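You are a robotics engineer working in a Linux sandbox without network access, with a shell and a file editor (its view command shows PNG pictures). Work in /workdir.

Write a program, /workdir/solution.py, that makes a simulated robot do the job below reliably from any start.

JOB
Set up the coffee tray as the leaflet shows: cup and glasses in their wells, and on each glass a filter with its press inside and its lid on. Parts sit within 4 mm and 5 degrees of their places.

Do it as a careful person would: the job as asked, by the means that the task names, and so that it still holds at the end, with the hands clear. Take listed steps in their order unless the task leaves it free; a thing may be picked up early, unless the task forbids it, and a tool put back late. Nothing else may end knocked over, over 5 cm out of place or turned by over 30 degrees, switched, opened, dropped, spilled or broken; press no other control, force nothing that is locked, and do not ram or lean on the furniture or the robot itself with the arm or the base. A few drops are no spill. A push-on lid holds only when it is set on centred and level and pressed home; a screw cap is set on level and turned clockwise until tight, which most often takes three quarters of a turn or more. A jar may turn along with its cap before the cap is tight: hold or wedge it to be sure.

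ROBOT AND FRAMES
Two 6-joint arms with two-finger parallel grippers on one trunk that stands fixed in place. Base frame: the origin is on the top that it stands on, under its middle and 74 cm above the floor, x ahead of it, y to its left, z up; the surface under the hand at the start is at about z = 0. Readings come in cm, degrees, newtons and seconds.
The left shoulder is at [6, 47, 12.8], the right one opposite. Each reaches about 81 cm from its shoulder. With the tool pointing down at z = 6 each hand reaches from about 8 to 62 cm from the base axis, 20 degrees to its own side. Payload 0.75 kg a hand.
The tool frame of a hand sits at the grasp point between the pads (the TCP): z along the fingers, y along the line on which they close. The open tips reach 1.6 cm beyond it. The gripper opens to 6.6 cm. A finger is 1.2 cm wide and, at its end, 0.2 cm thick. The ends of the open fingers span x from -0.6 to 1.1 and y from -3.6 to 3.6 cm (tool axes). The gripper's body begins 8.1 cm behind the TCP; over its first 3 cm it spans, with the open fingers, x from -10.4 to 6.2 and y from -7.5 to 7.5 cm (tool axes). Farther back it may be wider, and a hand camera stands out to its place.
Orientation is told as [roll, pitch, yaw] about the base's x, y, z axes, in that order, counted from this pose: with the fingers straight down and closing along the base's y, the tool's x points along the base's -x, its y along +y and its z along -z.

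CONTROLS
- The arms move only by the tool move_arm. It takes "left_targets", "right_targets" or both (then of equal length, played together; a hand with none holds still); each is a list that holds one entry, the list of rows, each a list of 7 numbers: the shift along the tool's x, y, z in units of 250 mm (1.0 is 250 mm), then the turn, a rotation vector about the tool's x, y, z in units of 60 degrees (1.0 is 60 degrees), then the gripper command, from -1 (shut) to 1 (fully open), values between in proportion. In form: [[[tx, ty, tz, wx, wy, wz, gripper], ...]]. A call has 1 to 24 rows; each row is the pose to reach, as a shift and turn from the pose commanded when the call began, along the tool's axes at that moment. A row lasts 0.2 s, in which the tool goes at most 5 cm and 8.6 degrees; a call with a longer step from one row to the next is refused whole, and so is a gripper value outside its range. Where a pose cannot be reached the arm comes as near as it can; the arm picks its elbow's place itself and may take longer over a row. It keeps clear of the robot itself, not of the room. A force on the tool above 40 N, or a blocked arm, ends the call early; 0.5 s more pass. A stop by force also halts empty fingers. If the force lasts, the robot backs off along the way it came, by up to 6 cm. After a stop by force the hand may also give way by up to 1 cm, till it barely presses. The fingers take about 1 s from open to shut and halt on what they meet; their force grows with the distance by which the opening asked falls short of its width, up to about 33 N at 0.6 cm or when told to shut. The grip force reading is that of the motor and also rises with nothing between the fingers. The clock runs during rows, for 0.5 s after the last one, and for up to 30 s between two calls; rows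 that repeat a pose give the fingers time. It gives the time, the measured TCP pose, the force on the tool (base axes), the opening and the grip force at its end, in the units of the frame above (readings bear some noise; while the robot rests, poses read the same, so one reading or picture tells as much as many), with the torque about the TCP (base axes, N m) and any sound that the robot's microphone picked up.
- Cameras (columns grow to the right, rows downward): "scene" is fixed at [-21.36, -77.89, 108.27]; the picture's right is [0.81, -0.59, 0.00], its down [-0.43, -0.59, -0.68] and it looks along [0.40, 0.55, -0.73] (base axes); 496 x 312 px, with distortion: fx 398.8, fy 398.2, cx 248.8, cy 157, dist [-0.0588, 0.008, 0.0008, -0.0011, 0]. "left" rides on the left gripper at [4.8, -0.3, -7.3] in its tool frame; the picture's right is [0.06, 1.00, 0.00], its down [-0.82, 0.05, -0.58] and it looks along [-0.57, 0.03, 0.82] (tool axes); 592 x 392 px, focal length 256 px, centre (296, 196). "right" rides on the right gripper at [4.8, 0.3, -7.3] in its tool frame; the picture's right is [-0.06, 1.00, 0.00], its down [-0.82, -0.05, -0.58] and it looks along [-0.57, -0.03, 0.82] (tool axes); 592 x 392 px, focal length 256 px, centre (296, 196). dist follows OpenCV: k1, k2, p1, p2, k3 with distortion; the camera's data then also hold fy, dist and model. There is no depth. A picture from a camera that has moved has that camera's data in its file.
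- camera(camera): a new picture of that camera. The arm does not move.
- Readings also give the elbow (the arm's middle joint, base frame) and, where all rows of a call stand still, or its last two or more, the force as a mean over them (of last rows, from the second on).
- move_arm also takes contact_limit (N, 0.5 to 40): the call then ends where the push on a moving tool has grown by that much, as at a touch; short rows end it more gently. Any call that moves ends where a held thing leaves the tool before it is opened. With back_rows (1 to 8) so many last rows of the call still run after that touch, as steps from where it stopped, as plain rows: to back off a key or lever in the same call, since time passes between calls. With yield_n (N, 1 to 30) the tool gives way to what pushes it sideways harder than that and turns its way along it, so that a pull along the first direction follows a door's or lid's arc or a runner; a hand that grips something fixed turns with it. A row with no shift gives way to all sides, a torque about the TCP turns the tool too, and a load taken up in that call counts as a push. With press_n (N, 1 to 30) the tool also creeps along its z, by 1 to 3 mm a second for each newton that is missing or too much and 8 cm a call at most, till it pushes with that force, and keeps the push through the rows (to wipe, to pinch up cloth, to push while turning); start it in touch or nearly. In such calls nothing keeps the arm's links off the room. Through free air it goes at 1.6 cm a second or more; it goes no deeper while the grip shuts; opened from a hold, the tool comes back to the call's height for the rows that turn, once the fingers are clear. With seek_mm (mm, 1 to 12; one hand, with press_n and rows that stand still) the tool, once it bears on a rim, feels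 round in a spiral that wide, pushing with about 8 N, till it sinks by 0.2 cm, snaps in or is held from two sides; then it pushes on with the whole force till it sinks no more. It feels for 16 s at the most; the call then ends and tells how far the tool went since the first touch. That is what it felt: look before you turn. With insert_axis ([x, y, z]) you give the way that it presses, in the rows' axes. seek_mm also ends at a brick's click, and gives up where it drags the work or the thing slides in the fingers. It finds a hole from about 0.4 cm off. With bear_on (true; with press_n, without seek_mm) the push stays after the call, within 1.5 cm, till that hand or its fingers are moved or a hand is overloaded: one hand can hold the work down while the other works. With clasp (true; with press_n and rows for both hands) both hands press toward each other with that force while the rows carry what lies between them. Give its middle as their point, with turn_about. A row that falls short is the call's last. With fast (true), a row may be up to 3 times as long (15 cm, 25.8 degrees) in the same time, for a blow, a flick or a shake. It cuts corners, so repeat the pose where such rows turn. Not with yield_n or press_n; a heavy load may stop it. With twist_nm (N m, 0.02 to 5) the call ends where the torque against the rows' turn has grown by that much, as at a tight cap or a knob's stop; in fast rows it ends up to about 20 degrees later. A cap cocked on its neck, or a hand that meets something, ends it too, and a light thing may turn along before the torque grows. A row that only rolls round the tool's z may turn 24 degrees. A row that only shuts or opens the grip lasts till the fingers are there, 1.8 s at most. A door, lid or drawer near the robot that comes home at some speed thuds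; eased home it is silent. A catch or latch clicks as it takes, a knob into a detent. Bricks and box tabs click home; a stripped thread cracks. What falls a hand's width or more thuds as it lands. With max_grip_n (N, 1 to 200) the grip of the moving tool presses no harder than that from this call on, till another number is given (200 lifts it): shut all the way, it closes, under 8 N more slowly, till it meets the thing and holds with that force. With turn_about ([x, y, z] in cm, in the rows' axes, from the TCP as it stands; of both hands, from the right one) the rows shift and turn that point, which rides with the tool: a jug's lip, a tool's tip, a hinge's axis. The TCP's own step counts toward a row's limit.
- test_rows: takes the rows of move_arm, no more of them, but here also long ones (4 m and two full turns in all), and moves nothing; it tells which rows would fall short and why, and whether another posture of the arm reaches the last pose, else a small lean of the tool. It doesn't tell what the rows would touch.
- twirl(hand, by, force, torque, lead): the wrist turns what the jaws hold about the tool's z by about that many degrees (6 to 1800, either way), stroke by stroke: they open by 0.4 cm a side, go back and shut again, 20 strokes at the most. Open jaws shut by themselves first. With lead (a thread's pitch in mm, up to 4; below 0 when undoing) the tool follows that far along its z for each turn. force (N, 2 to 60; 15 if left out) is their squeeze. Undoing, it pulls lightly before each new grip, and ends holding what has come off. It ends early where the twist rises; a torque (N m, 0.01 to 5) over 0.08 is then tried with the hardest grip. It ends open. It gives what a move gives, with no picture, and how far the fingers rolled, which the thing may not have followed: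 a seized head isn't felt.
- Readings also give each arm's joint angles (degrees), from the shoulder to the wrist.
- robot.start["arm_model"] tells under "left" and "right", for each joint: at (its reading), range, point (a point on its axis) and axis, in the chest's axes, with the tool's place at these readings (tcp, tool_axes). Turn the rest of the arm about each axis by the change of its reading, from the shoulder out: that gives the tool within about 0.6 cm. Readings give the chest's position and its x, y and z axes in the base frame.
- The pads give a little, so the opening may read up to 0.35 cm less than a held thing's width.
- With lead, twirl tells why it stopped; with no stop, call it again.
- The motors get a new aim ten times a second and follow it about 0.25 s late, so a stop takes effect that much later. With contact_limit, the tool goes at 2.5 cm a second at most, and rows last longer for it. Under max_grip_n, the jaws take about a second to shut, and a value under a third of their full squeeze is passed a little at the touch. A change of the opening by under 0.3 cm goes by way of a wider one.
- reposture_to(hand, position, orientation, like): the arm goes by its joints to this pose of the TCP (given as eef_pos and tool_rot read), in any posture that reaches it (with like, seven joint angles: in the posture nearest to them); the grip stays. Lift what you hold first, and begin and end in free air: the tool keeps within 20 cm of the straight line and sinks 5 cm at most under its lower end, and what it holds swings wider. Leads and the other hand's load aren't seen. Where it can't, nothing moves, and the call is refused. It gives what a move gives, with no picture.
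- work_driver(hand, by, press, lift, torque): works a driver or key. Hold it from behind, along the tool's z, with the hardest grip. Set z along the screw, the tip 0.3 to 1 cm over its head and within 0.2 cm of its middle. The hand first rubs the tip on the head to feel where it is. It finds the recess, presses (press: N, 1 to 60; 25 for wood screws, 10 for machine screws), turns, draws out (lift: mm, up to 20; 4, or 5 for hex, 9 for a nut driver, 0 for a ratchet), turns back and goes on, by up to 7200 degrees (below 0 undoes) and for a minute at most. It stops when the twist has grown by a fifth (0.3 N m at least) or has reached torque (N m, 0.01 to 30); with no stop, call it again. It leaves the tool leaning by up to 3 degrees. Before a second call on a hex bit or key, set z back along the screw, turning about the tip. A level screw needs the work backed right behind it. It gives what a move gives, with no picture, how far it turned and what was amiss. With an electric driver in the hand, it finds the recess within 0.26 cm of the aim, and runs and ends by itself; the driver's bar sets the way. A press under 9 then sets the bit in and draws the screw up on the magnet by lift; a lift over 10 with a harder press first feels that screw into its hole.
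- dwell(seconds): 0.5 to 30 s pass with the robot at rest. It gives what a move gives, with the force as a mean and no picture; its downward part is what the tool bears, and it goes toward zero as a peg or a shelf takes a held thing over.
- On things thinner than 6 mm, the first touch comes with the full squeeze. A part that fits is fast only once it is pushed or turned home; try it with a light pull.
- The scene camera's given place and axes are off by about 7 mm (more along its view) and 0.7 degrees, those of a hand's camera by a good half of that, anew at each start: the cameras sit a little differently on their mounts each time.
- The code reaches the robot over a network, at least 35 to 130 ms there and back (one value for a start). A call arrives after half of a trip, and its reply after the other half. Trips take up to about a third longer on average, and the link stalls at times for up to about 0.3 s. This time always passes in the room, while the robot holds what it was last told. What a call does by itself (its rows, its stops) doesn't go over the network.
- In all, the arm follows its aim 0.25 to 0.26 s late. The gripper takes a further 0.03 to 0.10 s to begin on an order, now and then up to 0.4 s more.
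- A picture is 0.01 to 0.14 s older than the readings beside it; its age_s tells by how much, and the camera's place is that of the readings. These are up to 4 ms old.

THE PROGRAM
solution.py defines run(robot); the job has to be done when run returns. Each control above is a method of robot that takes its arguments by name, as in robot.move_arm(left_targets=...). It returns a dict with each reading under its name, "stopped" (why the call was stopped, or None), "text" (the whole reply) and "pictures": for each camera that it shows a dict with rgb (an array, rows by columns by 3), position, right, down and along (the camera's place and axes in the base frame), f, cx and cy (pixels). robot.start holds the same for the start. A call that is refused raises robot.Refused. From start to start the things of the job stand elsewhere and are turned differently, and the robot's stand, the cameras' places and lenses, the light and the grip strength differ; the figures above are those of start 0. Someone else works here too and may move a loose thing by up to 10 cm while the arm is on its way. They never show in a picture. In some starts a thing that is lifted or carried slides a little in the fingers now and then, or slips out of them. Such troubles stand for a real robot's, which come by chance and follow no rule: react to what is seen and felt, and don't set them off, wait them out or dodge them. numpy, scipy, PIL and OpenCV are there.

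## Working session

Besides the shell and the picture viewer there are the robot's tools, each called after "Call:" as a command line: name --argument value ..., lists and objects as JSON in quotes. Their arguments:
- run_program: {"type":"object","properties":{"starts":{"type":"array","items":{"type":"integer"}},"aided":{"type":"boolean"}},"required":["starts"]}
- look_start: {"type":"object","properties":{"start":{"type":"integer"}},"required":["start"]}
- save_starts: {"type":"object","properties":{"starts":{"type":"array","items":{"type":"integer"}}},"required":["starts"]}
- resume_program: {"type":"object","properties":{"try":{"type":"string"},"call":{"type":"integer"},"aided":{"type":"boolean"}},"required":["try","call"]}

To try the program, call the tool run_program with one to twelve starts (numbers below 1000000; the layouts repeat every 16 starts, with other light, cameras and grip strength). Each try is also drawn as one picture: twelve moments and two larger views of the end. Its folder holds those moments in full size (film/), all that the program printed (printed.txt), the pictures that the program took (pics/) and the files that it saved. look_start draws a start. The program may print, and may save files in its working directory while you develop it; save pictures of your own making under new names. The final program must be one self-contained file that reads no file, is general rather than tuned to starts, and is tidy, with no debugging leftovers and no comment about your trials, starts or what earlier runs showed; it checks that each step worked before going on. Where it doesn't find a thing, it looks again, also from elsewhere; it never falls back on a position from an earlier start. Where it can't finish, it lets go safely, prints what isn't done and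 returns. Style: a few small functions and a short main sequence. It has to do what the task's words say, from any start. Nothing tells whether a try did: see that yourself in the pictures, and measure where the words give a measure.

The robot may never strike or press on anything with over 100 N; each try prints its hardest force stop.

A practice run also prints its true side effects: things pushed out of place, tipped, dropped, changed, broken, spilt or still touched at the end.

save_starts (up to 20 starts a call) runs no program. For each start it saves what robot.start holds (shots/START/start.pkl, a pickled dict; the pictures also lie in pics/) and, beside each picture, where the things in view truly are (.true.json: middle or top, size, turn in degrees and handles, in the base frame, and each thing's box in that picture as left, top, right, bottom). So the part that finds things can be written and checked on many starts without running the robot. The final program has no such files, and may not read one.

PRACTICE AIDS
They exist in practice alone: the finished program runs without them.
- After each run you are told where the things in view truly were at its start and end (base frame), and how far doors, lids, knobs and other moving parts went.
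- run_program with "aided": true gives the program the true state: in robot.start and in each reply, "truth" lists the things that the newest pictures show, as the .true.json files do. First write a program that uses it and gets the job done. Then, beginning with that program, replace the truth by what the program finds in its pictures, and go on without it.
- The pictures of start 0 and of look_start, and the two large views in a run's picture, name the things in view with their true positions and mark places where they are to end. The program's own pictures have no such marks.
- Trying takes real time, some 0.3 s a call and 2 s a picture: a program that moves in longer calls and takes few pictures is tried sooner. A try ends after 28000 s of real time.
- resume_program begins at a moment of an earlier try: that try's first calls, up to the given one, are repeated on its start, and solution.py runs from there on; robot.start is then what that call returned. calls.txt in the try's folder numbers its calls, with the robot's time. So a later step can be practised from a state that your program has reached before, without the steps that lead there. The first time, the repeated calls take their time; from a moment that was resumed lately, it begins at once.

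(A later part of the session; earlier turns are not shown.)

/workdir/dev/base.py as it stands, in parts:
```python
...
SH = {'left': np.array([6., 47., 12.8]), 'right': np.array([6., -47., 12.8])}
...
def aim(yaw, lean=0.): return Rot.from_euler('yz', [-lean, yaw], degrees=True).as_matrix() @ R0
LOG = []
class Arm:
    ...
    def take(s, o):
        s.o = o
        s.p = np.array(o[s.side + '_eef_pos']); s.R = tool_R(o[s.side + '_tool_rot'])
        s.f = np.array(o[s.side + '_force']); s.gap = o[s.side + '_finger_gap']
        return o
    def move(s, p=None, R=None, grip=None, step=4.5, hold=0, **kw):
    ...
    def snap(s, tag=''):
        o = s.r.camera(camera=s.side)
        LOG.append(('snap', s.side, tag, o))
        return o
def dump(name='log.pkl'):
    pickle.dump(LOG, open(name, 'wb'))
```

```bash
cd /workdir; python3 -c "
import cv2,glob,numpy as np,pickle
log=pickle.load(open('runs/003_start0/log.pkl','rb'))
k=0
for l in log:
    if l[0]=='move':
        o=l[4]; s=l[1]
        e=np.array(o[s+'_eef_pos'])-l[2]
        if o['time']>47.5 and o['time']<58:
            print(s,l[2].round(1),e.round(1),o[s+'_tool_rot'],o[s+'_joint angles'],[ b for a,b in o.items() if 'out of' in a])
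"
```

```text
right [ 34.9 -41.4   3.5] [0.  0.1 4.6] [1.2, -45.8, 9.4] [11.3, -23.9, 0.0, 157.2, -13.2, 0.9, 14.4] ["row 3 (row 3: the arm can't take that pose from this posture; short by 4.3 cm and 1.0 degrees)"]
right [ 34.9 -41.4   3.5] [ 0.1 -0.2  0.1] [0.3, -45.0, 9.5] [11.3, -11.4, 0.0, 160.4, 4.3, -14.0, -2.9] []
right [ 35.  -41.6  20. ] [ -0.4   0.  -13.7] [0.0, -44.1, 10.2] [11.2, -20.3, 0.0, 158.4, 18.9, -2.2, -18.2] ["row 1 (row 1: the arm can't take that pose from this posture; short by 0.6 cm and 0.0 degrees)"]
right [30.  0. 22.] [  4.6 -41.5 -15.6] [0.4, -44.1, 9.8] [11.4, -20.6, 0.0, 158.3, 23.3, -1.8, -22.2] ["row 1 (row 1: the arm can't take that pose from this posture; short by 4.2 cm and 6.0 degrees)"]
right [30.  0. 14.] [  4.6 -41.3  -7.5] [0.2, -44.1, 10.5] [11.9, -20.7, 0.0, 158.1, 26.0, -1.7, -25.0] ["row 1 (row 1: the arm can't take that pose from this posture; short by 4.0 cm and 6.0 degrees)"]
right [30.  0.  8.] [  4.5 -40.9  -1.5] [0.5, -43.7, 11.0] [12.4, -20.7, 0.0, 157.9, 26.9, -1.0, -25.9] ["row 1 (row 1: the arm can't take that pose from this posture; short by 3.9 cm and 6.0 degrees)"]
right [26.  0. 14.] [  8.5 -40.8  -7.5] [0.4, -43.9, 11.2] [12.5, -20.7, 0.0, 157.9, 26.4, -1.2, -25.5] ["row 1 (row 1: the arm can't take that pose from this posture; short by 4.1 cm and 6.0 degrees)"]
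right [30. -4. 14.] [  4.6 -36.7  -7.4] [0.2, -44.0, 11.7] [12.8, -20.7, 0.0, 157.8, 27.4, -1.2, -26.7] ["row 1 (row 1: the arm can't take that pose from this posture; short by 3.9 cm and 7.0 degrees)"]
right [30.  0. 14.] [  4.6 -40.6  -7.4] [0.1, -44.0, 11.9] [12.9, -20.7, 0.0, 157.8, 28.1, -1.2, -27.4] ["row 1 (row 1: the arm can't take that pose from this posture; short by 4.1 cm and 5.0 degrees)"]
right [30.  0. 14.] [  4.5 -40.5  -7.4] [0.3, -43.9, 12.0] [13.3, -20.7, 0.0, 157.7, 31.4, -1.0, -30.5] ["row 1 (row 1: the arm can't take that pose from this posture; short by 4.1 cm and 4.0 degrees)"]
right [30.  0. 14.] [  4.6 -40.5  -7.3] [0.4, -43.9, 11.9] [13.2, -20.7, 0.0, 157.6, 32.2, -0.9, -31.3] ["row 1 (row 1: the arm can't take that pose from this posture; short by 4.0 cm and 6.0 degrees)"]
```

```bash
cd /workdir; cat > dev/vis.py <<'EOF'
import numpy as np, cv2, pickle
from scipy.spatial.transform import Rotation as Rot
from scipy.ndimage import map_coordinates
from scipy.optimize import least_squares
class Cam:
    def __init__(s, pic):
        s.rgb = pic['rgb']; s.p = np.array(pic['position'], float)
        s.R = np.array([pic['right'], pic['down'], pic['along']], float).T
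        u,_,v=np.linalg.svd(s.R); s.R=u@v
        s.f = pic['f']; s.c = np.array([pic['cx'] - .5, pic['cy'] - .5])
    def moved(s, x):
        import copy
        c = copy.copy(s); c.p = s.p + x[:3]; c.R = Rot.from_rotvec(x[3:6], degrees=True).as_matrix() @ s.R
        return c
    def proj(s, P):
        X = (np.asarray(P) - s.p) @ s.R
        return s.f * X[..., :2] / np.maximum(X[..., 2:], .5) + s.c
    def ray(s, uv):
        uv = np.asarray(uv, float)
        return np.concatenate([(uv - s.c) / s.f, np.ones(uv.shape[:-1] + (1,))], -1) @ s.R.T
    def hit(s, uv, z):
        d = s.ray(uv); return s.p + d * ((z - s.p[2]) / d[..., 2:])
def circle(c, r, n=60):
    a = np.linspace(0, 2 * np.pi, n, endpoint=False)
    return np.asarray(c) + r * np.c_[np.cos(a), np.sin(a), 0 * a], np.c_[-np.sin(a), np.cos(a), 0 * a]
def snaps(run):
    log = pickle.load(open(run + '/log.pkl', 'rb')); out = []; last = None
    for l in log:
        if l[0] == 'move': last = l[4]
        elif l[0] == 'snap': out.append(dict(side=l[1], tag=l[2], pic=l[3]['pictures'][l[1]], truth=l[3].get('truth'), o=last))
    return out
def rectify(cam, z, x0, x1, y0, y1, res, M=None):
    X, Y = np.meshgrid(np.arange(x0, x1, res), np.arange(y1, y0, -res))
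    P = np.stack([X, Y, np.full_like(X, z)], -1)
    if M is not None: P = P @ M[0].T + M[1]
    uv = cam.proj(P).astype(np.float32)
    return cv2.remap(cam.rgb, uv[..., 0], uv[..., 1], cv2.INTER_CUBIC)
EOF
python3 -c "
import sys; sys.path.insert(0,'dev')
from vis import *
sn=snaps('runs/003_start0')
M=(Rot.from_euler('z',-24,degrees=True).as_matrix(),np.array([30,1.4,0]))
ims=[rectify(Cam(sn[i]['pic']),1.6,-18,18,-10,10,0.05,M) for i in (27,28,33,38)]
for im in ims:
    cv2.rectangle(im,(70,60),(650,340),(0,255,0),1)
cv2.imwrite('v.png',np.vstack([np.hstack(ims[:2]),np.hstack(ims[2:])])[:,:,::-1])
"
```

```text
(no output)
```

View /workdir/v.png

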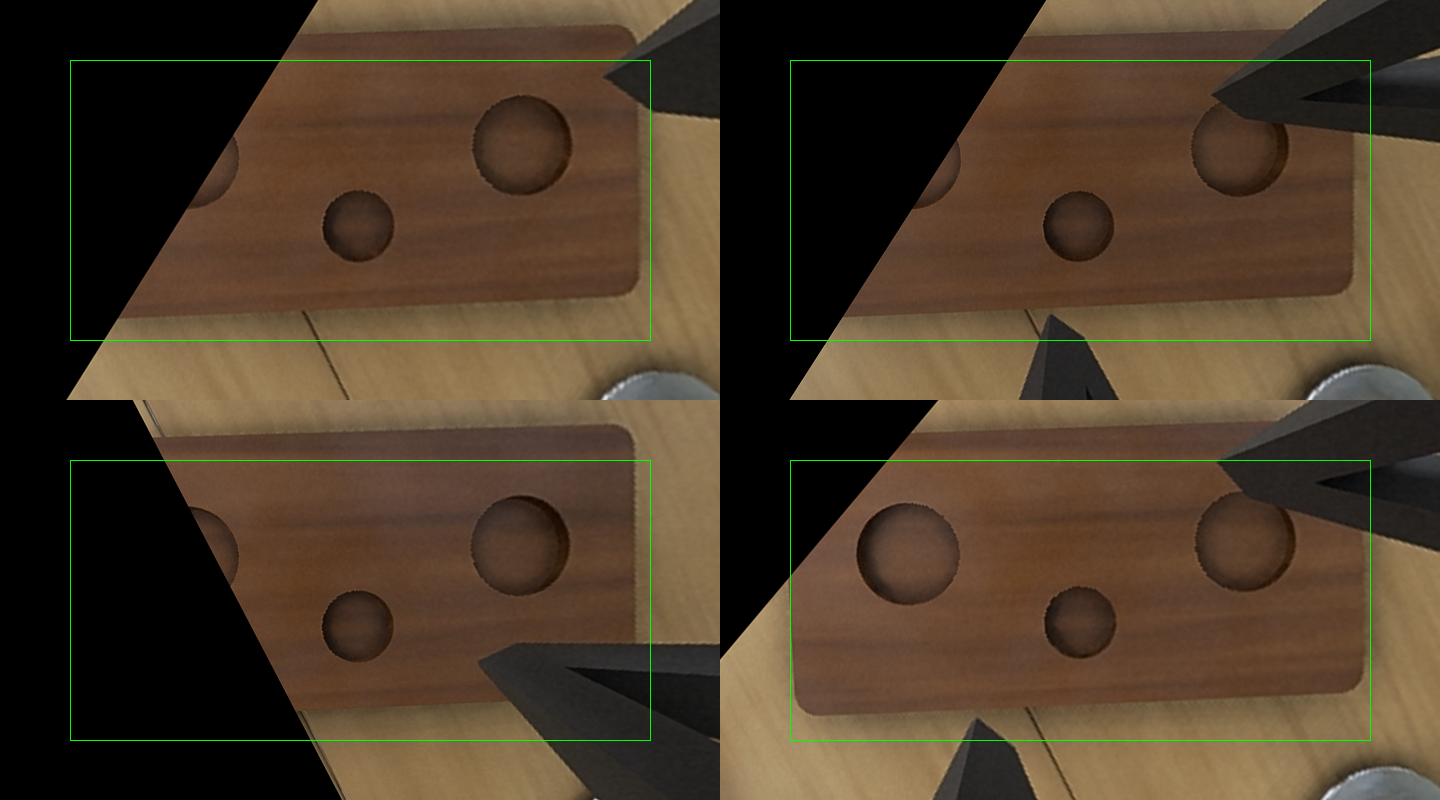

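```bash
cd /workdir; cat >> dev/vis.py <<'EOF'
def finger_mask(pic):
    g = cv2.GaussianBlur(pic['rgb'].astype(np.float32), (0, 0), 1.5)
    sat = (g[..., 0] - g[..., 2]) / (g.sum(-1) + 1)
    m = ((sat < 0.06) & (g.max(-1) < 110)).astype(np.uint8)
    n, lab, st, _ = cv2.connectedComponentsWithStats(m)
    keep = np.zeros(n, bool); keep[1:] = st[1:, 4] > 8000
    return cv2.dilate(keep[lab].astype(np.uint8), np.ones((11, 11))) > 0
def find_edges(cam, img, P, T, rng, mask=None, sign=0, wide=1.5):
    uv = cam.proj(P); t = cam.proj(P + .01 * T) - uv; t /= np.linalg.norm(t, axis=1, keepdims=True) + 1e-12
    n = np.c_[t[:, 1], -t[:, 0]]
    out = cam.proj(P + .01 * np.cross(T, [0, 0, 1.])) - uv
    n *= np.sign((out * n).sum(1))[:, None]
    s = np.arange(-rng - 1, rng + 1.01, .25)
    prof = 0
    for w in (-wide, 0, wide):
        q = uv[:, None] + s[None, :, None] * n[:, None] + w * t[:, None]
        prof = prof + map_coordinates(img, [q[..., 1], q[..., 0]], order=1, mode='nearest') / 3
    d = prof[:, 8:] - prof[:, :-8]
    d = np.abs(d) if sign == 0 else d * sign
    k = d.argmax(1); off = s[4:-4][k]; st = d.max(1)
    e = uv + off[:, None] * n
    H, W = img.shape
    ok = (e[:, 0] > 3) & (e[:, 0] < W - 4) & (e[:, 1] > 3) & (e[:, 1] < H - 4) & (k > 0) & (k < d.shape[1] - 1)
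    if mask is not None: ok &= ~mask[np.clip(e[:, 1].astype(int), 0, H - 1), np.clip(e[:, 0].astype(int), 0, W - 1)]
    return e, n, st, ok
def tray_model(g, yaw=0, c=(0, 0)):
    wx, wy, wr, cy, cr = g
    Ps, Ts, K = [], [], []
    for k, (cc, r) in enumerate([((wx, wy, 1.6), wr), ((-wx, wy, 1.6), wr), ((0, cy, 1.6), cr)]):
        P, T = circle(cc, r, 40); Ps.append(P); Ts.append(T); K += [k] * 40
    u = np.linspace(-13, 13, 40); v = np.linspace(-5.5, 5.5, 20)
    for P, T in [(np.c_[u, 0 * u - 7, 0 * u + 1.6], (1, 0, 0)), (np.c_[u, 0 * u + 7, 0 * u + 1.6], (-1, 0, 0)), (np.c_[0 * v + 14.5, v, 0 * v + 1.6], (0, 1, 0)), (np.c_[0 * v - 14.5, v, 0 * v + 1.6], (0, -1, 0))]:
        Ps.append(P); Ts.append(np.tile(T, (len(P), 1))); K += [3] * len(P)
    Rz = Rot.from_euler('z', yaw, degrees=True).as_matrix()
    return np.vstack(Ps) @ Rz.T + [c[0], c[1], 0], np.vstack(Ts) @ Rz.T, np.array(K)
def outline_z(cam, P, T, K):
    """Silhouette: an edge that faces the camera shows its foot."""
    P = P.copy(); out = np.cross(T, [0, 0, 1.])
    face = ((cam.p - P) * out).sum(1) > 0
    return face
EOF
cat > dev/cal1.py <<'EOF'
import sys; sys.path.insert(0,'dev')
from vis import *
np.set_printoptions(precision=2,suppress=True,linewidth=160)
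sn=[s for s in snaps('runs/003_start0') if s['tag']=='tray' and s['side']=='left']
cams=[Cam(s['pic']) for s in sn]
imgs=[np.log(cv2.GaussianBlur(c.rgb[...,1].astype(np.float32),(0,0),.6)+8) for c in cams]
masks=[finger_mask(s['pic']) for s in sn]
g=np.array([8.5,1.0,2.5,-2.7,1.8])
# initial: waist turn
X=[]
for c in cams:
    S=np.array([6,47,0.]); Rw=Rot.from_euler('z',-1.9,degrees=True).as_matrix()
    X.append(np.r_[Rw@(c.p-S)+S-c.p+[.3,-.2,0],0,0,-1.9])
X=np.array(X)
for it,rng in enumerate([12,8,5,3,2,2]):
    obs=[]
    P,T,K=tray_model(g,-24,(30,1.4))
    for c,im,m,x in zip(cams,imgs,masks,X):
        cc=c.moved(x); face=outline_z(cc,P,T,K)&(K==3)
        e,n,st,ok=find_edges(cc,im,P,T,rng,m,sign=1)
        ok&=(st>0.06)&~face
        obs.append((e,n,ok))
    def res(v):
        P,T,K=tray_model(v[:5] if it>1 else g,-24,(30,1.4)); r=[]
        for i,(c,(e,n,ok)) in enumerate(zip(cams,obs)):
            r.append(((c.moved(v[5+6*i:11+6*i]).proj(P)-e)*n).sum(1)[ok])
            r.append((v[5+6*i:11+6*i]-X[i])*(.5 if it<2 else .05))
        return np.concatenate(r)
    sol=least_squares(res,np.r_[g,X.ravel()],loss='soft_l1',f_scale=.5)
    if it>1:g=sol.x[:5]
    X=sol.x[5:].reshape(-1,6)
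    print(it,g,np.median(np.abs(sol.fun)))
for s,c,x,ob in zip(sn,cams,X,obs):
    o=s['o']; tcp=np.array(o['left_eef_pos'])
    Rw=Rot.from_rotvec(x[3:],degrees=True).as_matrix()
    print(np.array(o['left_joint angles']),x,'tcp',Rw@(tcp-c.p)+c.p+x[:3]-tcp,ob[2].sum())
EOF
python3 dev/cal1.py
```

```text
0 [ 8.5  1.   2.5 -2.7  1.8] 0.298255116342951
1 [ 8.5  1.   2.5 -2.7  1.8] 0.2587285872176035
2 [ 8.49  1.    2.55 -2.79  1.82] 0.09060861579515513
3 [ 8.49  1.    2.55 -2.8   1.82] 0.022897142384298696
4 [ 8.49  1.    2.55 -2.8   1.82] 0.013866531328507086
5 [ 8.49  1.    2.55 -2.8   1.82] 0.01097250334411903
[ 61.4  32.2   0.   44.3  -0.5 103.7   1.6] [-0.57 -0.13  0.12 -2.28 -0.54 -2.  ] tcp [-0.64 -0.51  0.3 ] 168
[61.5 31.9  0.  62.1 -0.2 87.3  1.3] [-0.51 -0.39  0.29 -2.25 -0.47 -1.89] tcp [-0.59 -0.76  0.47] 152
[61.4 31.3  0.  71.5  0.1 76.5  1.2] [-0.57 -0.36  0.17 -2.39 -0.62 -1.81] tcp [-0.63 -0.74  0.38] 137
[65.8 26.5  0.  71.2  0.1 83.2  5.6] [-0.57 -0.43  0.05 -2.53 -0.42 -1.94] tcp [-0.65 -0.84  0.25] 150
[58.9 22.3  0.  74.9  0.1 82.4 -0.9] [-0.54 -0.35  0.04 -2.4  -0.66 -1.89] tcp [-0.6  -0.74  0.24] 161
[61.4 28.6  0.  64.2  0.  86.2 30.9] [-0.64 -0.27  0.13 -2.41 -0.59 -2.  ] tcp [-0.65 -0.73  0.28] 157
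[61.4 30.1  0.  63.1  0.  86.8 61.4] [-0.66 -0.33  0.23 -2.44 -0.56 -2.26] tcp [-0.58 -0.84  0.28] 160
[61.4 30.2  0.  63.1  0.  86.8 91.2] [-0.65 -0.39  0.37 -2.53 -0.36 -2.06] tcp [-0.52 -0.87  0.28] 159
[ 61.4  30.3   0.   63.4   0.1  86.2 -28. ] [-0.49 -0.31  0.09 -2.55 -0.61 -1.83] tcp [-0.57 -0.64  0.32] 171
[ 61.4  30.3   0.   63.4  -0.1  86.3 -58.6] [-0.48 -0.37  0.12 -2.58 -0.64 -1.64] tcp [-0.52 -0.63  0.29] 178
[ 61.7  50.3   0.   16.4  -0.8 126.   -6.2] [-0.39 -0.35  0.24 -3.09 -0.21 -2.16] tcp [-0.47 -0.84  0.41] 200
[ 61.7  50.1   0.   17.8  -0.7 125.7  -6.2] [-0.44 -0.32  0.   -2.49  0.06 -2.16] tcp [-0.55 -0.72  0.12] 200
[61.3 11.9  0.  94.  -0.2 60.4  1.5] [-0.6  -0.31  0.23 -1.87 -0.98 -1.75] tcp [-0.67 -0.6   0.46] 155
[61.5 28.2  0.  65.1  0.  85.3  1.6] [-0.6  -0.21  0.05 -2.56 -0.76 -1.93] tcp [-0.65 -0.62  0.27] 155
```

```bash
cd /workdir; cat >> dev/base.py <<'EOF'
def pose_rows(A, poses):
    return [[*map(float, A.R.T @ (np.asarray(p, float) - A.p) / 25), *map(float, Rot.from_matrix(A.R.T @ R).as_rotvec(degrees=True) / 60), A.grip] for p, R in poses]
def azim(side, p): return np.degrees(np.arctan2(p[1] - SH[side][1], p[0] - SH[side][0]))
EOF
cat > dev/e3.py <<'EOF'
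def run(robot):
    L, Rr = Arm(robot, 'left'), Arm(robot, 'right')
    L.move([30, 40, 25], aim(-15)); Rr.take(L.o)
    Rr.move([30, -30, 20], aim(35))
    t = time.time()
    o = robot.test_rows(right_targets=[pose_rows(Rr, [([20,-40,20], aim(30)), ([14,-42,4], aim(30)), ([80,-42,4], aim(30))])])
    print(time.time() - t, {k: v for k, v in o.items() if k != 'truth'})
    def ok(p, dy, lean=0):
        az = azim('right', p); R = aim(az + dy, lean); up = [p[0], p[1], 16]
        mid = aim((az + dy + 35) / 2, lean / 2)
        o = robot.test_rows(right_targets=[pose_rows(Rr, [((Rr.p + up) / 2, mid), (up, R), ([p[0], p[1], 10], R), (p, R)])])
        return o['text']
    def code(t):
        return '.' if 'short' not in t else 'B' if 'body' in t else 'P' if 'posture' in t else 'x'
    for p in [(19.5,-42.3,3.6),(11.9,-34.7,3.6),(14.1,-34.5,3.6),(13.3,-30.9,3.6),(4.8,-13.1,3.5),(5.1,-10.4,3.6),(6.9,-10.6,7),(11,-3.1,3.5),(14.1,-3.9,4.5),(13.1,-11.3,7)]:
        for lean in (0, 15):
            ts = [ok(p, dy, lean) for dy in range(-150, 151, 30)]
            print(p, lean, ''.join(map(code, ts)))
    print(ts[0], ts[5])
    dump()
EOF
cat dev/base.py dev/e3.py > solution.py
```

```text
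(no output)
```

Call:
run_program --starts '[1]'

```text
start 1: the program ran to its end; ended at 22 s after 223 calls; force stops 0; side effects: none; picture: runs/004_start1/film.png
truly, at the start (base frame, cm): coffee tray middle [30.9, -0.6, 0.8], turned -86.0 degrees; coffee glass middle [36.0, 23.1, 3.9], turned 163.0 degrees; coffee filter middle [14.4, 16.3, 2.9], turned -168.0 degrees; filter press middle [44.7, 25.1, 1.9], turned -176.0 degrees; filter lid middle [39.3, 39.1, 1.7], turned 112.0 degrees; coffee glass middle [46.7, -35.6, 3.9], turned 155.0 degrees; coffee filter middle [42.0, -24.2, 2.9], turned -92.0 degrees; filter press middle [45.6, 0.8, 1.9], turned 83.0 degrees; filter lid middle [22.2, -35.6, 1.7], turned -84.0 degrees; green tea cup middle [19.0, -23.7, 2.2], turned -166.0 degrees; leaflet middle [63.4, 5.2, 13.3], turned -95.0 degrees
truly, at the end (base frame, cm): coffee tray middle [30.9, -0.6, 0.8], turned -86.0 degrees; coffee glass middle [36.0, 23.1, 3.9], turned 163.0 degrees; coffee filter middle [14.4, 16.3, 2.9], turned -168.0 degrees; filter press middle [44.7, 25.1, 1.9], turned -176.0 degrees; filter lid middle [39.3, 39.1, 1.7], turned 112.0 degrees; coffee glass middle [46.7, -35.6, 3.9], turned 155.0 degrees; coffee filter middle [42.0, -24.2, 2.9], turned -92.0 degrees; filter press middle [45.6, 0.8, 1.9], turned 83.0 degrees; filter lid middle [22.2, -35.6, 1.7], turned -84.0 degrees; green tea cup middle [19.0, -23.7, 2.2], turned -166.0 degrees
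0.32846903800964355 {'stopped': None, 'text': "right hand would fall short: row 2, 3 (row 2: the arm would meet the robot's body; short by 6.7 cm and 0.0 degrees; no clear posture reaches the last pose from here)", 'right hand would fall short': "row 2, 3 (row 2: the arm would meet the robot's body; short by 6.7 cm and 0.0 degrees; no clear posture reaches the last pose from here)", 'pictures': {}}
(19.5, -42.3, 3.6) 0 BBBBB.BBBBB
(19.5, -42.3, 3.6) 15 BBBBBBBBBB.
(11.9, -34.7, 3.6) 0 BBBBB.BBBBB
(11.9, -34.7, 3.6) 15 BBBBBBBBBBB
(14.1, -34.5, 3.6) 0 .BBBB..BBBB
(14.1, -34.5, 3.6) 15 .BBBBBBBBB.
(13.3, -30.9, 3.6) 0 ..........P
(13.3, -30.9, 3.6) 15 .......B..P
(4.8, -13.1, 3.5) 0 ..........P
(4.8, -13.1, 3.5) 15 ..........P
(5.1, -10.4, 3.6) 0 ......B...P
(5.1, -10.4, 3.6) 15 ..........P
(6.9, -10.6, 7) 0 ..........P
(6.9, -10.6, 7) 15 ..........P
(11, -3.1, 3.5) 0 ........B.P
(11, -3.1, 3.5) 15 ..........P
(14.1, -3.9, 4.5) 0 ..........P
(14.1, -3.9, 4.5) 15 ..........P
(13.1, -11.3, 7) 0 ..........P
(13.1, -11.3, 7) 15 ..........P
every row is in reach every row is in reach
```

```bash
cd /workdir; cat > dev/e4.py <<'EOF'
def run(robot):
    L, Rr = Arm(robot, 'left'), Arm(robot, 'right')
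    tray = [t for t in robot.start['truth'] if t['name'] == 'coffee tray'][0]
    c = np.array(tray['centre']); c[2] = 0
    Rr.move([30, -38, 25], aim(20))
    for A, sg in ((L, 1), (Rr, -1)):
        A.take(LOG[-1][4] if LOG[-1][0] == 'move' else A.o)
        p0 = c + [-5, sg * 7, 16]
        az = azim(A.side, p0); R = aim(az * .5)
        u = np.array([np.cos(np.radians(az)), np.sin(np.radians(az)), 0]); v = np.array([-u[1], u[0], 0]); w = np.array([0, 0, 1.])
        A.move(p0, R); A.snap('first')
        for nm, d in (('u', u), ('v', v), ('w', w)):
            for s in (1, -1):
                A.move(p0 + s * 3 * d, R); A.snap('%+d%s out' % (s, nm))
                A.move(p0, R); A.snap('%+d%s back' % (s, nm))
        for k in range(4):
            A.move(A.p + .15 * v, R); A.snap('step v')
        for k in range(4):
            A.move(A.p - .15 * v, R); A.snap('step -v')
        for k in range(4):
            A.move(A.p + .15 * u, R); A.snap('step u')
        for k in range(4):
            A.move(A.p - .15 * u, R); A.snap('step -u')
        for dp, dy, lean in [((0,0,6),0,0),((-6,0,-6),0,0),((-6,6*sg,-4),0,0),((4,4*sg,0),-40*sg,0),((-3,-5*sg,0),40*sg,0),((0,0,6),0,-15),((-6,0,-3),0,15),((8,0,0),-80*sg,0)]:
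            A.move(p0 + dp, aim(az * .5 + dy, lean)); A.snap('wide')
        A.move(p0, R)
        A.move([30, 38 * sg, 25], aim(-20 * sg))
    dump()
EOF
cat dev/base.py dev/e4.py > solution.py
```

```text
(no output)
```

Call:
run_program --starts '[1,6,9]' --aided true

```text
start 1: the program ran to its end; ended at 95 s after 153 calls; force stops 0; side effects: none; picture: runs/005_start1/film.png
truly, at the start (base frame, cm): coffee tray middle [30.9, -0.6, 0.8], turned -86.0 degrees; coffee glass middle [36.0, 23.1, 3.9], turned 163.0 degrees; coffee filter middle [14.4, 16.3, 2.9], turned -168.0 degrees; filter press middle [44.7, 25.1, 1.9], turned -176.0 degrees; filter lid middle [39.3, 39.1, 1.7], turned 112.0 degrees; coffee glass middle [46.7, -35.6, 3.9], turned 155.0 degrees; coffee filter middle [42.0, -24.2, 2.9], turned -92.0 degrees; filter press middle [45.6, 0.8, 1.9], turned 83.0 degrees; filter lid middle [22.2, -35.6, 1.7], turned -84.0 degrees; green tea cup middle [19.0, -23.7, 2.2], turned -166.0 degrees; leaflet middle [63.4, 5.2, 13.3], turned -95.0 degrees
truly, at the end (base frame, cm): coffee tray middle [30.9, -0.6, 0.8], turned -86.0 degrees; coffee glass middle [36.0, 23.1, 3.9], turned 163.0 degrees; coffee filter middle [14.4, 16.3, 2.9], turned -168.0 degrees; filter press middle [44.7, 25.1, 1.9], turned -176.0 degrees; filter lid middle [39.3, 39.1, 1.7], turned 112.0 degrees; coffee glass middle [46.7, -35.6, 3.9], turned 155.0 degrees; coffee filter middle [42.0, -24.2, 2.9], turned -92.0 degrees; filter press middle [45.6, 0.8, 1.9], turned 83.0 degrees; filter lid middle [22.2, -35.6, 1.7], turned -84.0 degrees; green tea cup middle [19.0, -23.7, 2.2], turned -166.0 degrees

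start 6: the program ran to its end; ended at 89 s after 153 calls; force stops 0; side effects: none; picture: runs/005_start6/film.png
truly, at the start (base frame, cm): coffee tray middle [34.9, 3.0, 0.8], turned -91.0 degrees; coffee glass middle [13.1, 11.3, 3.9], turned -171.0 degrees; coffee filter middle [44.7, 26.0, 2.9], turned -94.0 degrees; filter press middle [11.6, 21.5, 1.9], turned -129.0 degrees; filter lid middle [27.0, 39.3, 1.7], turned -26.0 degrees; coffee glass middle [41.5, -38.6, 3.9], turned -123.0 degrees; coffee filter middle [34.5, -21.7, 2.9], turned -28.0 degrees; filter press middle [47.2, 1.9, 1.9], turned -2.0 degrees; filter lid middle [21.7, -30.7, 1.7], turned -97.0 degrees; green tea cup middle [20.5, -17.8, 2.2], turned 92.0 degrees; leaflet middle [61.7, -2.5, 13.3], turned -91.0 degrees
truly, at the end (base frame, cm): coffee tray middle [34.9, 3.0, 0.8], turned -91.0 degrees; coffee glass middle [13.1, 11.3, 3.9], turned -171.0 degrees; coffee filter middle [44.7, 26.0, 2.9], turned -94.0 degrees; filter press middle [11.6, 21.5, 1.9], turned -129.0 degrees; filter lid middle [27.0, 39.3, 1.7], turned -26.0 degrees; coffee glass middle [41.5, -38.6, 3.9], turned -123.0 degrees; coffee filter middle [34.5, -21.7, 2.9], turned -28.0 degrees; filter press middle [47.2, 1.9, 1.9], turned -2.0 degrees; filter lid middle [21.7, -30.7, 1.7], turned -97.0 degrees; green tea cup middle [20.5, -17.8, 2.2], turned 92.0 degrees

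start 9: the program ran to its end; ended at 88 s after 153 calls; force stops 0; side effects: none; picture: runs/005_start9/film.png
truly, at the start (base frame, cm): coffee tray middle [25.5, 3.5, 0.8], turned -89.0 degrees; coffee glass middle [31.4, 48.9, 3.9], turned -56.0 degrees; coffee filter middle [5.2, 22.5, 2.9], turned 117.0 degrees; filter press middle [37.9, 17.8, 1.9], turned 72.0 degrees; filter lid middle [30.3, 25.9, 1.7], turned 102.0 degrees; coffee glass middle [38.0, -23.0, 3.9], turned -137.0 degrees; coffee filter middle [49.9, -24.7, 2.9], turned 175.0 degrees; filter press middle [29.2, -15.7, 1.9], turned -79.0 degrees; filter lid middle [28.0, -24.2, 1.7], turned -113.0 degrees; green tea cup middle [11.0, -3.1, 2.2], turned 27.0 degrees; leaflet middle [59.2, 2.5, 13.3], turned -90.0 degrees
truly, at the end (base frame, cm): coffee tray middle [25.5, 3.5, 0.8], turned -89.0 degrees; coffee glass middle [31.4, 48.9, 3.9], turned -56.0 degrees; coffee filter middle [5.2, 22.5, 2.9], turned 117.0 degrees; filter lid middle [30.3, 25.9, 1.7], turned 102.0 degrees; coffee glass middle [38.0, -23.0, 3.9], turned -137.0 degrees; coffee filter middle [49.9, -24.7, 2.9], turned 175.0 degrees; filter press middle [29.2, -15.7, 1.9], turned -79.0 degrees; filter lid middle [28.0, -24.2, 1.7], turned -113.0 degrees; green tea cup middle [11.0, -3.1, 2.2], turned 27.0 degrees
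```

```bash
cd /workdir; cat >> dev/vis.py <<'EOF'
G = np.array([8.5, 1.0, 2.55, -2.8, 1.82])
def fit_cam(cam, im, m, yaw, c, x0, rngs=(10, 6, 3, 2, 2)):
    P, T, K = tray_model(G, yaw, c); x = np.array(x0, float)
    for it, rng in enumerate(rngs):
        cc = cam.moved(x); face = outline_z(cc, P, T, K) & (K == 3)
        e, n, st, ok = find_edges(cc, im, P, T, rng, m, sign=1)
        ok &= (st > 0.06) & ~face
        xs = x.copy()
        f = lambda v: np.r_[((cam.moved(v).proj(P) - e) * n).sum(1)[ok], (v - xs) * (1 if it < 1 else .05)]
        sol = least_squares(f, x, loss='cauchy', f_scale=max(.3, rng / 6)); x = sol.x
    r = sol.fun[:-6]
    return x, (np.abs(r) < .5).sum(), ok.sum(), np.sqrt(np.diag(np.linalg.inv(sol.jac.T @ sol.jac))) * .2
def coarse_cam(cam, im, m, yaw, c):
    P, T, K = tray_model(G, yaw, c); best = (-1, None)
    face = outline_z(cam, P, T, K) & (K == 3); P, T = P[~face], T[~face]
    b = cv2.GaussianBlur(im, (0, 0), 2); N = np.cross(T, [0, 0, 1.])
    for dy in np.arange(-6, 7, 1.5):
        Rz = Rot.from_euler('z', dy, degrees=True).as_matrix(); cc = np.r_[c, 0]
        D = np.stack(np.meshgrid(np.arange(-4, 4.1, .3), np.arange(-4, 4.1, .3), [0]), -1).reshape(-1, 1, 3)
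        Q = (P - cc) @ Rz.T + cc + D; NN = N @ Rz.T * .25
        def s(Q):
            uv = cam.proj(Q); v = map_coordinates(b, [uv[..., 1], uv[..., 0]], order=1, cval=np.nan)
            v[map_coordinates(m.astype(np.uint8), [uv[..., 1], uv[..., 0]], order=0) > 0] = np.nan
            return v
        sc = np.nansum(np.clip(s(Q + NN) - s(Q - NN), -.15, .15), 1); k = sc.argmax()
        if sc[k] > best[0]: best = (sc[k], Rz, D[k, 0])
    _, Rz, d = best
    p = Rz.T @ (cam.p - cc - d) + cc
    return np.r_[p - cam.p, Rot.from_matrix(Rz.T).as_rotvec(degrees=True)]
EOF
cat > dev/cal2.py <<'EOF'
import sys; sys.path.insert(0,'dev')
from vis import *
np.set_printoptions(precision=2,suppress=True,linewidth=170,sign=' ')
out={}
for run in sys.argv[1:]:
  sn=snaps(run); tr=[t for t in sn[0]['truth'] if t['name']=='coffee tray'][0]
  for side in ('left','right'):
    x=None; rec=[]
    for s in sn:
        if s['side']!=side: continue
        c=Cam(s['pic']); im=np.log(cv2.GaussianBlur(c.rgb[...,1].astype(np.float32),(0,0),.6)+8); m=finger_mask(s['pic'])
        if x is None:
            x=coarse_cam(c,im,m,tr['yaw'],tr['centre'][:2]); x=fit_cam(c,im,m,tr['yaw'],tr['centre'][:2],x,(14,10,8,6))[0]; x0=x
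        x,ni,no,sd=fit_cam(c,im,m,tr['yaw'],tr['centre'][:2],x0)
        if s['tag']=='first': x0=x
        o=s['o']; tcp=np.array(o[side+'_eef_pos']); Rw=Rot.from_rotvec(x[3:],degrees=True).as_matrix()
        az=np.arctan2(tcp[1]-(47 if side=='left' else -47),tcp[0]-6); U=Rot.from_euler('z',az).as_matrix()
        low=np.array(tr['centre'])+[0,0,.8]
        rec.append(dict(tag=s['tag'],q=o[side+'_joint angles'],tcp=tcp,x=x,cam=(c.p,c.R),sd=sd,ni=ni,no=no,rot=o[side+'_tool_rot'],
           et=(Rw@(tcp-c.p)+c.p+x[:3]-tcp)@U,el=(Rw@(low-c.p)+c.p+x[:3]-low)@U,er=x[3:]@U))
    out[run,side]=rec
pickle.dump(out,open('dev/cal2.pkl','wb'))
for k,rec in out.items():
    print(k)
    for r in (rec if k==list(out)[0] else rec[:1]+rec[-8:-4]): print('%-9s'%r['tag'],np.array(r['q'])[[0,1,3,4,5,6]].round(1),'tcp',r['et'],'tray',r['el'],'rot',r['er'],r['ni'],r['no'])
EOF
python3 dev/cal2.py runs/005_start1 runs/005_start6 runs/005_start9
```

```text
('runs/005_start1', 'left')
first     [64.2 18.5 76.9 -0.2 83.9 32.3] tcp [-0.54 -0.03  1.04] tray [-0.56 -0.04  1.03] rot [-0.14  0.06  0.23] 147 157
+1u out   [64.  25.4 68.3 -0.2 86.8 32.1] tcp [-0.54  0.05  1.03] tray [-0.55 -0.04  1.02] rot [-0.49  0.02  0.26] 141 158
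+1u back  [ 63.7  20.8  75.9   0.2  84.3  31.7] tcp [-0.49 -0.06  1.03] tray [-0.48 -0.06  1.03] rot [-0.12 -0.05  0.22] 146 152
-1u out   [ 63.7  13.   85.8   0.1  81.1  31.7] tcp [-0.55 -0.03  0.99] tray [-0.55  0.01  0.99] rot [-0.08 -0.01  0.28] 128 140
-1u back  [ 63.7  17.2  78.7   0.1  83.2  31.7] tcp [-0.58  0.    1.02] tray [-0.6  -0.03  1.01] rot [-0.27  0.04  0.24] 144 157
+1v out   [60.3 19.3 76.8 -0.2 84.  28.4] tcp [-0.56  0.03  0.97] tray [-0.55 -0.02  0.99] rot [-0.33 -0.    0.21] 151 164
+1v back  [63.9 19.4 76.7 -0.1 84.  31.5] tcp [-0.56  0.01  1.01] tray [-0.56 -0.03  1.01] rot [-0.32 -0.    0.24] 142 156
-1v out   [67.8 19.4 76.7 -0.1 84.  35.4] tcp [-0.55 -0.07  1.02] tray [-0.56 -0.07  1.02] rot [-0.1  -0.03  0.21] 162 176
-1v back  [ 63.6  19.3  77.1   0.3  84.   32. ] tcp [-0.56 -0.05  0.98] tray [-0.56 -0.03  0.98] rot [-0.03 -0.03  0.2 ] 145 151
+1w out   [ 63.9  19.   73.2   0.1  88.9  32.3] tcp [-0.5   0.05  1.01] tray [-0.53 -0.04  0.99] rot [-0.42  0.07  0.23] 141 157
+1w back  [ 63.9  18.8  76.2   0.1  84.4  31.8] tcp [-0.58 -0.01  1.  ] tray [-0.59 -0.04  0.99] rot [-0.24  0.02  0.25] 135 158
-1w out   [63.9 18.9 81.7 -0.1 78.3 31.9] tcp [-0.58 -0.05  0.97] tray [-0.59 -0.04  0.97] rot [-0.08 -0.    0.22] 141 147
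-1w back  [63.9 18.9 78.1 -0.1 83.3 31.9] tcp [-0.55 -0.03  0.97] tray [-0.54 -0.04  0.97] rot [-0.17 -0.07  0.21] 142 153
step v    [63.9 18.9 77.9 -0.1 83.5 31.9] tcp [-0.56 -0.05  0.98] tray [-0.55 -0.04  0.99] rot [-0.06 -0.08  0.17] 141 153
step v    [ 63.6  18.9  77.9   0.3  83.3  31.5] tcp [-0.53 -0.    1.  ] tray [-0.54 -0.02  0.99] rot [-0.22  0.06  0.25] 144 153
step v    [ 63.6  18.9  77.9   0.1  83.3  31.5] tcp [-0.53 -0.01  0.98] tray [-0.54 -0.02  0.97] rot [-0.18  0.03  0.22] 141 150
step v    [ 63.5  18.9  77.9   0.1  83.3  31.5] tcp [-0.56  0.02  0.99] tray [-0.56 -0.02  0.99] rot [-0.28 -0.01  0.2 ] 135 149
step -v   [ 63.4  18.9  77.9   0.1  83.3  31.4] tcp [-0.55  0.04  0.99] tray [-0.56 -0.01  0.98] rot [-0.34  0.05  0.24] 133 148
step -v   [ 63.4  18.9  77.9   0.1  83.3  31.4] tcp [-0.55  0.02  1.01] tray [-0.56 -0.02  1.  ] rot [-0.29  0.05  0.22] 132 148
step -v   [ 63.5  18.9  77.9   0.1  83.3  31.9] tcp [-0.55  0.01  0.95] tray [-0.56 -0.01  0.94] rot [-0.24  0.02  0.24] 140 147
step -v   [ 63.6  18.9  77.9   0.1  83.3  31.9] tcp [-0.53 -0.03  0.97] tray [-0.54 -0.05  0.96] rot [-0.19  0.01  0.16] 141 149
step u    [ 63.7  18.9  77.9   0.1  83.3  31.9] tcp [-0.54 -0.05  0.96] tray [-0.54 -0.05  0.96] rot [-0.12 -0.04  0.19] 135 151
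step u    [ 63.7  19.1  77.6   0.1  83.4  31.8] tcp [-0.54 -0.02  1.  ] tray [-0.55 -0.05  0.99] rot [-0.18  0.01  0.16] 148 153
step u    [ 63.7  19.5  77.    0.1  83.5  31.6] tcp [-0.57 -0.06  0.98] tray [-0.57 -0.04  0.98] rot [-0.06  0.01  0.17] 144 156
step u    [ 63.7  19.7  76.7   0.1  83.6  31.6] tcp [-0.55 -0.01  0.99] tray [-0.57 -0.03  0.97] rot [-0.19  0.06  0.19] 147 156
step -u   [ 63.7  19.8  76.6   0.1  83.7  31.6] tcp [-0.56 -0.03  0.99] tray [-0.57 -0.04  0.98] rot [-0.15  0.04  0.15] 144 156
step -u   [ 63.7  19.8  76.9   0.1  83.6  31.6] tcp [-0.54 -0.03  0.96] tray [-0.54 -0.01  0.96] rot [-0.07 -0.03  0.23] 143 154
step -u   [ 63.8  19.8  77.5   0.1  83.1  31.6] tcp [-0.52  0.04  1.02] tray [-0.53 -0.01  1.01] rot [-0.3   0.04  0.18] 144 152
step -u   [63.8 19.6 78.6 -0.1 82.2 31.8] tcp [-0.56  0.01  0.97] tray [-0.55 -0.01  0.97] rot [-0.21 -0.04  0.19] 140 145
wide      [63.9 18.9 66.6 -0.1 95.  32.2] tcp [-0.53  0.13  1.05] tray [-0.56 -0.02  1.02] rot [-0.54  0.09  0.26] 139 161
wide      [71.1 16.7 90.5 -0.1 72.2 38.9] tcp [-0.53 -0.16  1.01] tray [-0.58 -0.1   1.01] rot [ 0.05  0.05  0.29] 145 167
wide      [ 68.6   6.  103.9  -0.1  69.9  37. ] tcp [-0.55 -0.21  1.09] tray [-0.61 -0.11  1.05] rot [-0.02  0.14  0.38] 135 150
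wide      [ 56.7  14.7  83.    0.3  81.8 -15.8] tcp [-0.58  0.39  0.95] tray [-0.58  0.4   0.95] rot [-0.1   0.08  0.21] 163 197
wide      [ 69.2  26.4  65.6   0.1  87.8  77.2] tcp [-0.23 -0.33  1.03] tray [-0.25 -0.33  1.02] rot [-0.04 -0.03  0.23] 137 143
wide      [  61.    30.6   48.3    7.8  114.2   31.8] tcp [-0.26  0.44  1.2 ] tray [-0.34  0.12  1.14] rot [-1.02  0.21  0.29] 159 193
wide      [ 75.8  10.   98.4 -11.1  62.   47.9] tcp [-0.71 -0.32  0.8 ] tray [-0.69 -0.3   0.83] rot [ 0.03 -0.14  0.09] 156 173
wide      [ 55.6  26.3  64.6   0.1  88.2 -56.1] tcp [-0.3   0.62  1.  ] tray [-0.3   0.65  0.99] rot [ 0.03  0.11  0.23] 172 189
('runs/005_start1', 'right')
first     [63.8 16.6 81.3 -0.6 82.7 31.9] tcp [-0.08 -0.36 -0.08] tray [-0.03  0.09 -0.09] rot [-1.16  0.27  4.74] 160 163
wide      [ 63.2  16.2  71.    0.2  93.6  31.4] tcp [-0.09 -0.42 -0.11] tray [-0.03 -0.08 -0.1 ] rot [-1.03  0.11  4.48] 163 167
wide      [70.7 14.6 93.4 -0.1 71.1 38.9] tcp [-0.11 -0.31 -0.04] tray [ 0.55  0.39  0.09] rot [-1.2   0.19  5.03] 149 160
wide      [  67.3    4.3  106.1    0.1   69.5   35.9] tcp [-0.11 -0.38 -0.11] tray [ 0.27  0.86 -0.06] rot [-1.19  0.15  5.14] 168 169
wide      [ 55.8  12.9  85.9   0.3  80.9 -15.5] tcp [-0.02 -0.35 -0.12] tray [-0.57  0.09 -0.33] rot [-1.44  0.37  4.69] 206 213
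('runs/005_start6', 'left')
first     [57.4 16.3 81.2 -0.2 82.9 29.1] tcp [-0.05 -0.23 -0.05] tray [-0.15  0.3  -0.08] rot [ 2.5   0.44 -0.62] 122 124
wide      [ 57.3  16.2  70.8   0.   93.6  28.7] tcp [ 0.07 -0.16 -0.08] tray [-0.1   0.61 -0.12] rot [ 2.33  0.5  -0.34] 137 140
wide      [64.2 13.6 95.2 -0.2 70.5 35.5] tcp [ 0.05 -0.26 -0.01] tray [ 0.12 -0.05  0.22] rot [ 2.56  0.38 -1.09] 149 150
wide      [ 60.2   3.4 107.3  -0.2  68.9  31.9] tcp [ 0.01 -0.22 -0.06] tray [ 0.02 -0.1  -0.  ] rot [ 2.62  0.31 -1.21] 126 131
wide      [ 49.6  13.8  84.5   0.4  81.4 -18.9] tcp [-0.36  0.09 -0.08] tray [-0.56  0.57 -0.4 ] rot [ 2.3   0.49 -0.67] 177 180
('runs/005_start6', 'right')
first     [61.1 27.2 64.3 -0.1 88.8 30.4] tcp [ 0.49  0.4  -0.38] tray [ 0.82  0.08 -0.14] rot [-2.82 -1.12  2.42] 138 147
wide      [ 60.9  28.1  51.3  -0.2 100.4  30.5] tcp [ 0.56  0.45 -0.4 ] tray [ 0.98 -0.27 -0.17] rot [-2.82 -1.07  1.79] 130 149
wide      [ 67.6  24.2  80.3   0.   75.3  36.7] tcp [ 0.61  0.4  -0.38] tray [ 1.18  0.58  0.2 ] rot [-2.82 -1.11  3.15] 122 150
wide      [ 64.5  12.8  94.2   0.1  72.7  34.1] tcp [ 0.51  0.36 -0.21] tray [ 0.95  0.84  0.31] rot [-2.58 -1.11  3.25] 125 163
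wide      [ 54.1  23.3  69.5   0.3  86.7 -16.1] tcp [ 0.41  0.34 -0.33] tray [ 0.39  0.05 -0.46] rot [-2.86 -0.89  2.63] 166 196
('runs/005_start9', 'left')
first     [68.2  8.6 93.  -0.1 79.2 34.2] tcp [ 1.73  0.34 -0.82] tray [ 2.23  0.82 -0.44] rot [ 3.87 -1.57 -3.14] 153 158
wide      [68.8  6.3 85.1 -0.1 89.4 34.6] tcp [ 1.79  0.43 -0.8 ] tray [ 2.44  1.31 -0.37] rot [ 3.77 -1.56 -2.52] 163 170
wide      [ 76.6   6.9 104.1  -0.2  67.5  42.6] tcp [ 1.74  0.5  -0.79] tray [ 2.54  0.51  0.02] rot [ 3.65 -1.52 -3.57] 132 138
wide      [ 74.6  -3.1 115.8  -0.2  67.6  40.5] tcp [ 1.76  0.56 -0.82] tray [ 2.48  0.14  0.05] rot [ 3.63 -1.58 -3.75] 154 164
wide      [ 60.2   3.   99.2   0.   78.1 -13.9] tcp [ 1.74 -0.37 -0.82] tray [ 1.96  0.08 -0.8 ] rot [ 3.95 -1.78 -2.94] 155 166
('runs/005_start9', 'right')
first     [71.6 20.1 76.4 -0.6 83.9 35.6] tcp [-0.14 -0.17  0.21] tray [ 0.07  0.36  0.26] rot [ 0.96 -0.56  2.01] 158 163
wide      [71.6 20.6 64.1 -0.1 95.9 35.7] tcp [-0.2  -0.19  0.22] tray [ 0.1   0.45  0.28] rot [ 0.91 -0.62  2.17] 158 169
wide      [79.2 18.8 87.1 -0.3 72.8 43.3] tcp [-0.13 -0.12  0.23] tray [ 0.27  0.29  0.21] rot [ 0.63 -0.51  1.92] 132 152
wide      [ 77.5   8.7 100.8  -0.3  70.7  41.6] tcp [-0.07 -0.03  0.29] tray [ 0.24  0.54  0.31] rot [ 0.75 -0.46  1.67] 139 160
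wide      [ 64.4  14.6  82.9   0.6  82.1 -10.9] tcp [ 0.12 -0.09  0.23] tray [ 0.15  0.51  0.43] rot [ 1.02 -0.64  1.78] 176 185
```

```bash
cd /workdir; cat >> dev/vis.py <<'EOF'
SH = {'left': np.array([6., 47., 12.8]), 'right': np.array([6., -47., 12.8])}
R0 = np.diag([-1., 1., -1.])
def tool_R(rpy): return Rot.from_euler('xyz', rpy, degrees=True).as_matrix() @ R0
def rot(axis, deg):
    c, s = np.cos(np.radians(deg)), np.sin(np.radians(deg))
    return np.array({'x': [[1, 0, 0], [0, c, -s], [0, s, c]], 'y': [[c, 0, s], [0, 1, 0], [-s, 0, c]], 'z': [[c, -s, 0], [s, c, 0], [0, 0, 1]]}[axis])
def fk(side, q):
    sg = 1 if side == 'right' else -1
    R = rot('z', sg * q[0]) @ rot('y', q[1]); p = SH[side] + R @ [6, 0, 30]
    R = R @ rot('y', q[2] - 90); p = p + R @ [30, 0, 0]
    R = R @ rot('x', sg * q[3]) @ rot('y', q[4]) @ rot('x', sg * q[5]); p = p + R @ [20, 0, 0]
    return p, R @ np.array([[0, 0, 1.], [0, 1, 0], [-1, 0, 0]])
EOF
cat > dev/cal3.py <<'EOF'
import sys; sys.path.insert(0,'dev')
from vis import *
np.set_printoptions(precision=2,suppress=True,linewidth=170,sign=' ')
out=pickle.load(open('dev/cal2.pkl','rb'))
for (run,side),rec in out.items():
    rec=[r for r in rec if 'step' not in r['tag']]
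    Q=[np.array(r['q'])[[0,1,3,4,5,6]] for r in rec]
    e=np.array([np.r_[fk(side,q)[0]-r['tcp'],Rot.from_matrix(fk(side,q)[1]@tool_R(r['rot']).T).as_rotvec(degrees=True)] for q,r in zip(Q,rec)])
    print(run,side,'fk err',np.abs(e).max(0))
    def pred(v,q,r):
        p0,R0_=fk(side,q); p1,R1=fk(side,q+v[:6]); cp,cR=r['cam']
        loc=R0_.T@(cp-p0)+v[6:9]; Rl=Rot.from_rotvec(v[9:12],degrees=True).as_matrix()@R0_.T@cR
        Rt=rot('z',v[14]); c=np.array([32,0,0])
        return Rt@(p1+R1@loc-c)+c+[v[12],v[13],v[15]],Rt@R1@Rl
    def res(v,raw=False):
        o=[]
        for q,r in zip(Q,rec):
            p,R=pred(v,q,r); cp,cR=r['cam']; Rt=Rot.from_rotvec(r['x'][3:],degrees=True).as_matrix()@cR
            dr=Rot.from_matrix(Rt@R.T).as_rotvec(degrees=True)
            L=np.array([0,-2,20.])
            d=(cp+r['x'][:3]+Rt@L)-(p+R@L)
            o.append(np.r_[d,dr] if raw else np.r_[d/.03,dr/.15])
        if raw: return np.array(o)
        return np.r_[np.concatenate(o),v[:6]/4,v[6:9]/.5,v[9:12]/.6,v[12:14]/.05,v[14]/.3,v[15]/.01]
    sol=least_squares(res,np.zeros(16),loss='soft_l1'); v=sol.x
    print('  dq',v[:6],'mount',v[6:9],v[9:12],'tray',v[12:]); r=res(v,True); print('  rms',r.std(0),'max',np.abs(r).max(0))
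EOF
python3 dev/cal3.py
```

```text
runs/005_start1 left fk err [ 0.04  0.07  0.1   0.1   0.1   0.13]
  dq [-0.22 -0.04  0.23 -0.   -0.15 -0.16] mount [ 0.51  0.15 -1.1 ] [ 0.18  0.05 -0.  ] tray [-0.01  0.01  0.17 -0.  ]
  rms [ 0.04  0.03  0.03  0.08  0.23  0.04] max [ 0.12  0.1   0.08  0.21  0.83  0.15]
runs/005_start1 right fk err [ 0.07  0.06  0.1   0.09  0.12  0.1 ]
  dq [ 0.37 -0.08  0.3  -1.53 -0.21 -3.99] mount [-0.05 -0.12 -0.05] [-0.21  0.32 -0.08] tray [ 0.02  0.02  0.1  -0.  ]
  rms [ 0.01  0.02  0.02  0.05  0.06  0.04] max [ 0.03  0.04  0.05  0.14  0.14  0.07]
runs/005_start6 left fk err [ 0.06  0.07  0.1   0.15  0.14  0.16]
  dq [ 0.67  0.62 -0.32 -2.55  0.39  0.31] mount [ 0.47 -0.37 -0.21] [ 0.09 -0.25  0.01] tray [ 0.03 -0.16  0.02 -0.  ]
  rms [ 0.02  0.02  0.03  0.04  0.14  0.05] max [ 0.04  0.05  0.07  0.07  0.44  0.12]
runs/005_start6 right fk err [ 0.07  0.1   0.12  0.18  0.15  0.12]
  dq [ 1.5   0.8  -0.54 -3.02 -0.94 -1.24] mount [ 0.14  0.04  0.02] [-0.43 -0.31  0.  ] tray [-0.01 -0.01 -0.41  0.  ]
  rms [ 0.03  0.02  0.1   0.28  0.11  0.12] max [ 0.09  0.05  0.4   1.24  0.3   0.49]
runs/005_start9 left fk err [ 0.06  0.09  0.09  0.1   0.11  0.1 ]
  dq [ 1.62  0.3   0.2  -3.52 -2.29 -1.2 ] mount [-0.95 -0.14  0.61] [-0.44 -0.05  0.06] tray [ 0.01 -0.06  0.56 -0.  ]
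  rms [ 0.02  0.03  0.02  0.1   0.07  0.07] max [ 0.05  0.08  0.04  0.4   0.19  0.22]
runs/005_start9 right fk err [ 0.05  0.06  0.1   0.15  0.12  0.11]
  dq [-0.19 -0.19 -0.2   1.01  0.14 -2.52] mount [-0.04 -0.42  0.05] [-0.04 -0.32 -0.02] tray [-0.03 -0.04 -0.27 -0.  ]
  rms [ 0.03  0.04  0.11  0.22  0.29  0.11] max [ 0.11  0.11  0.34  0.68  0.96  0.23]
```

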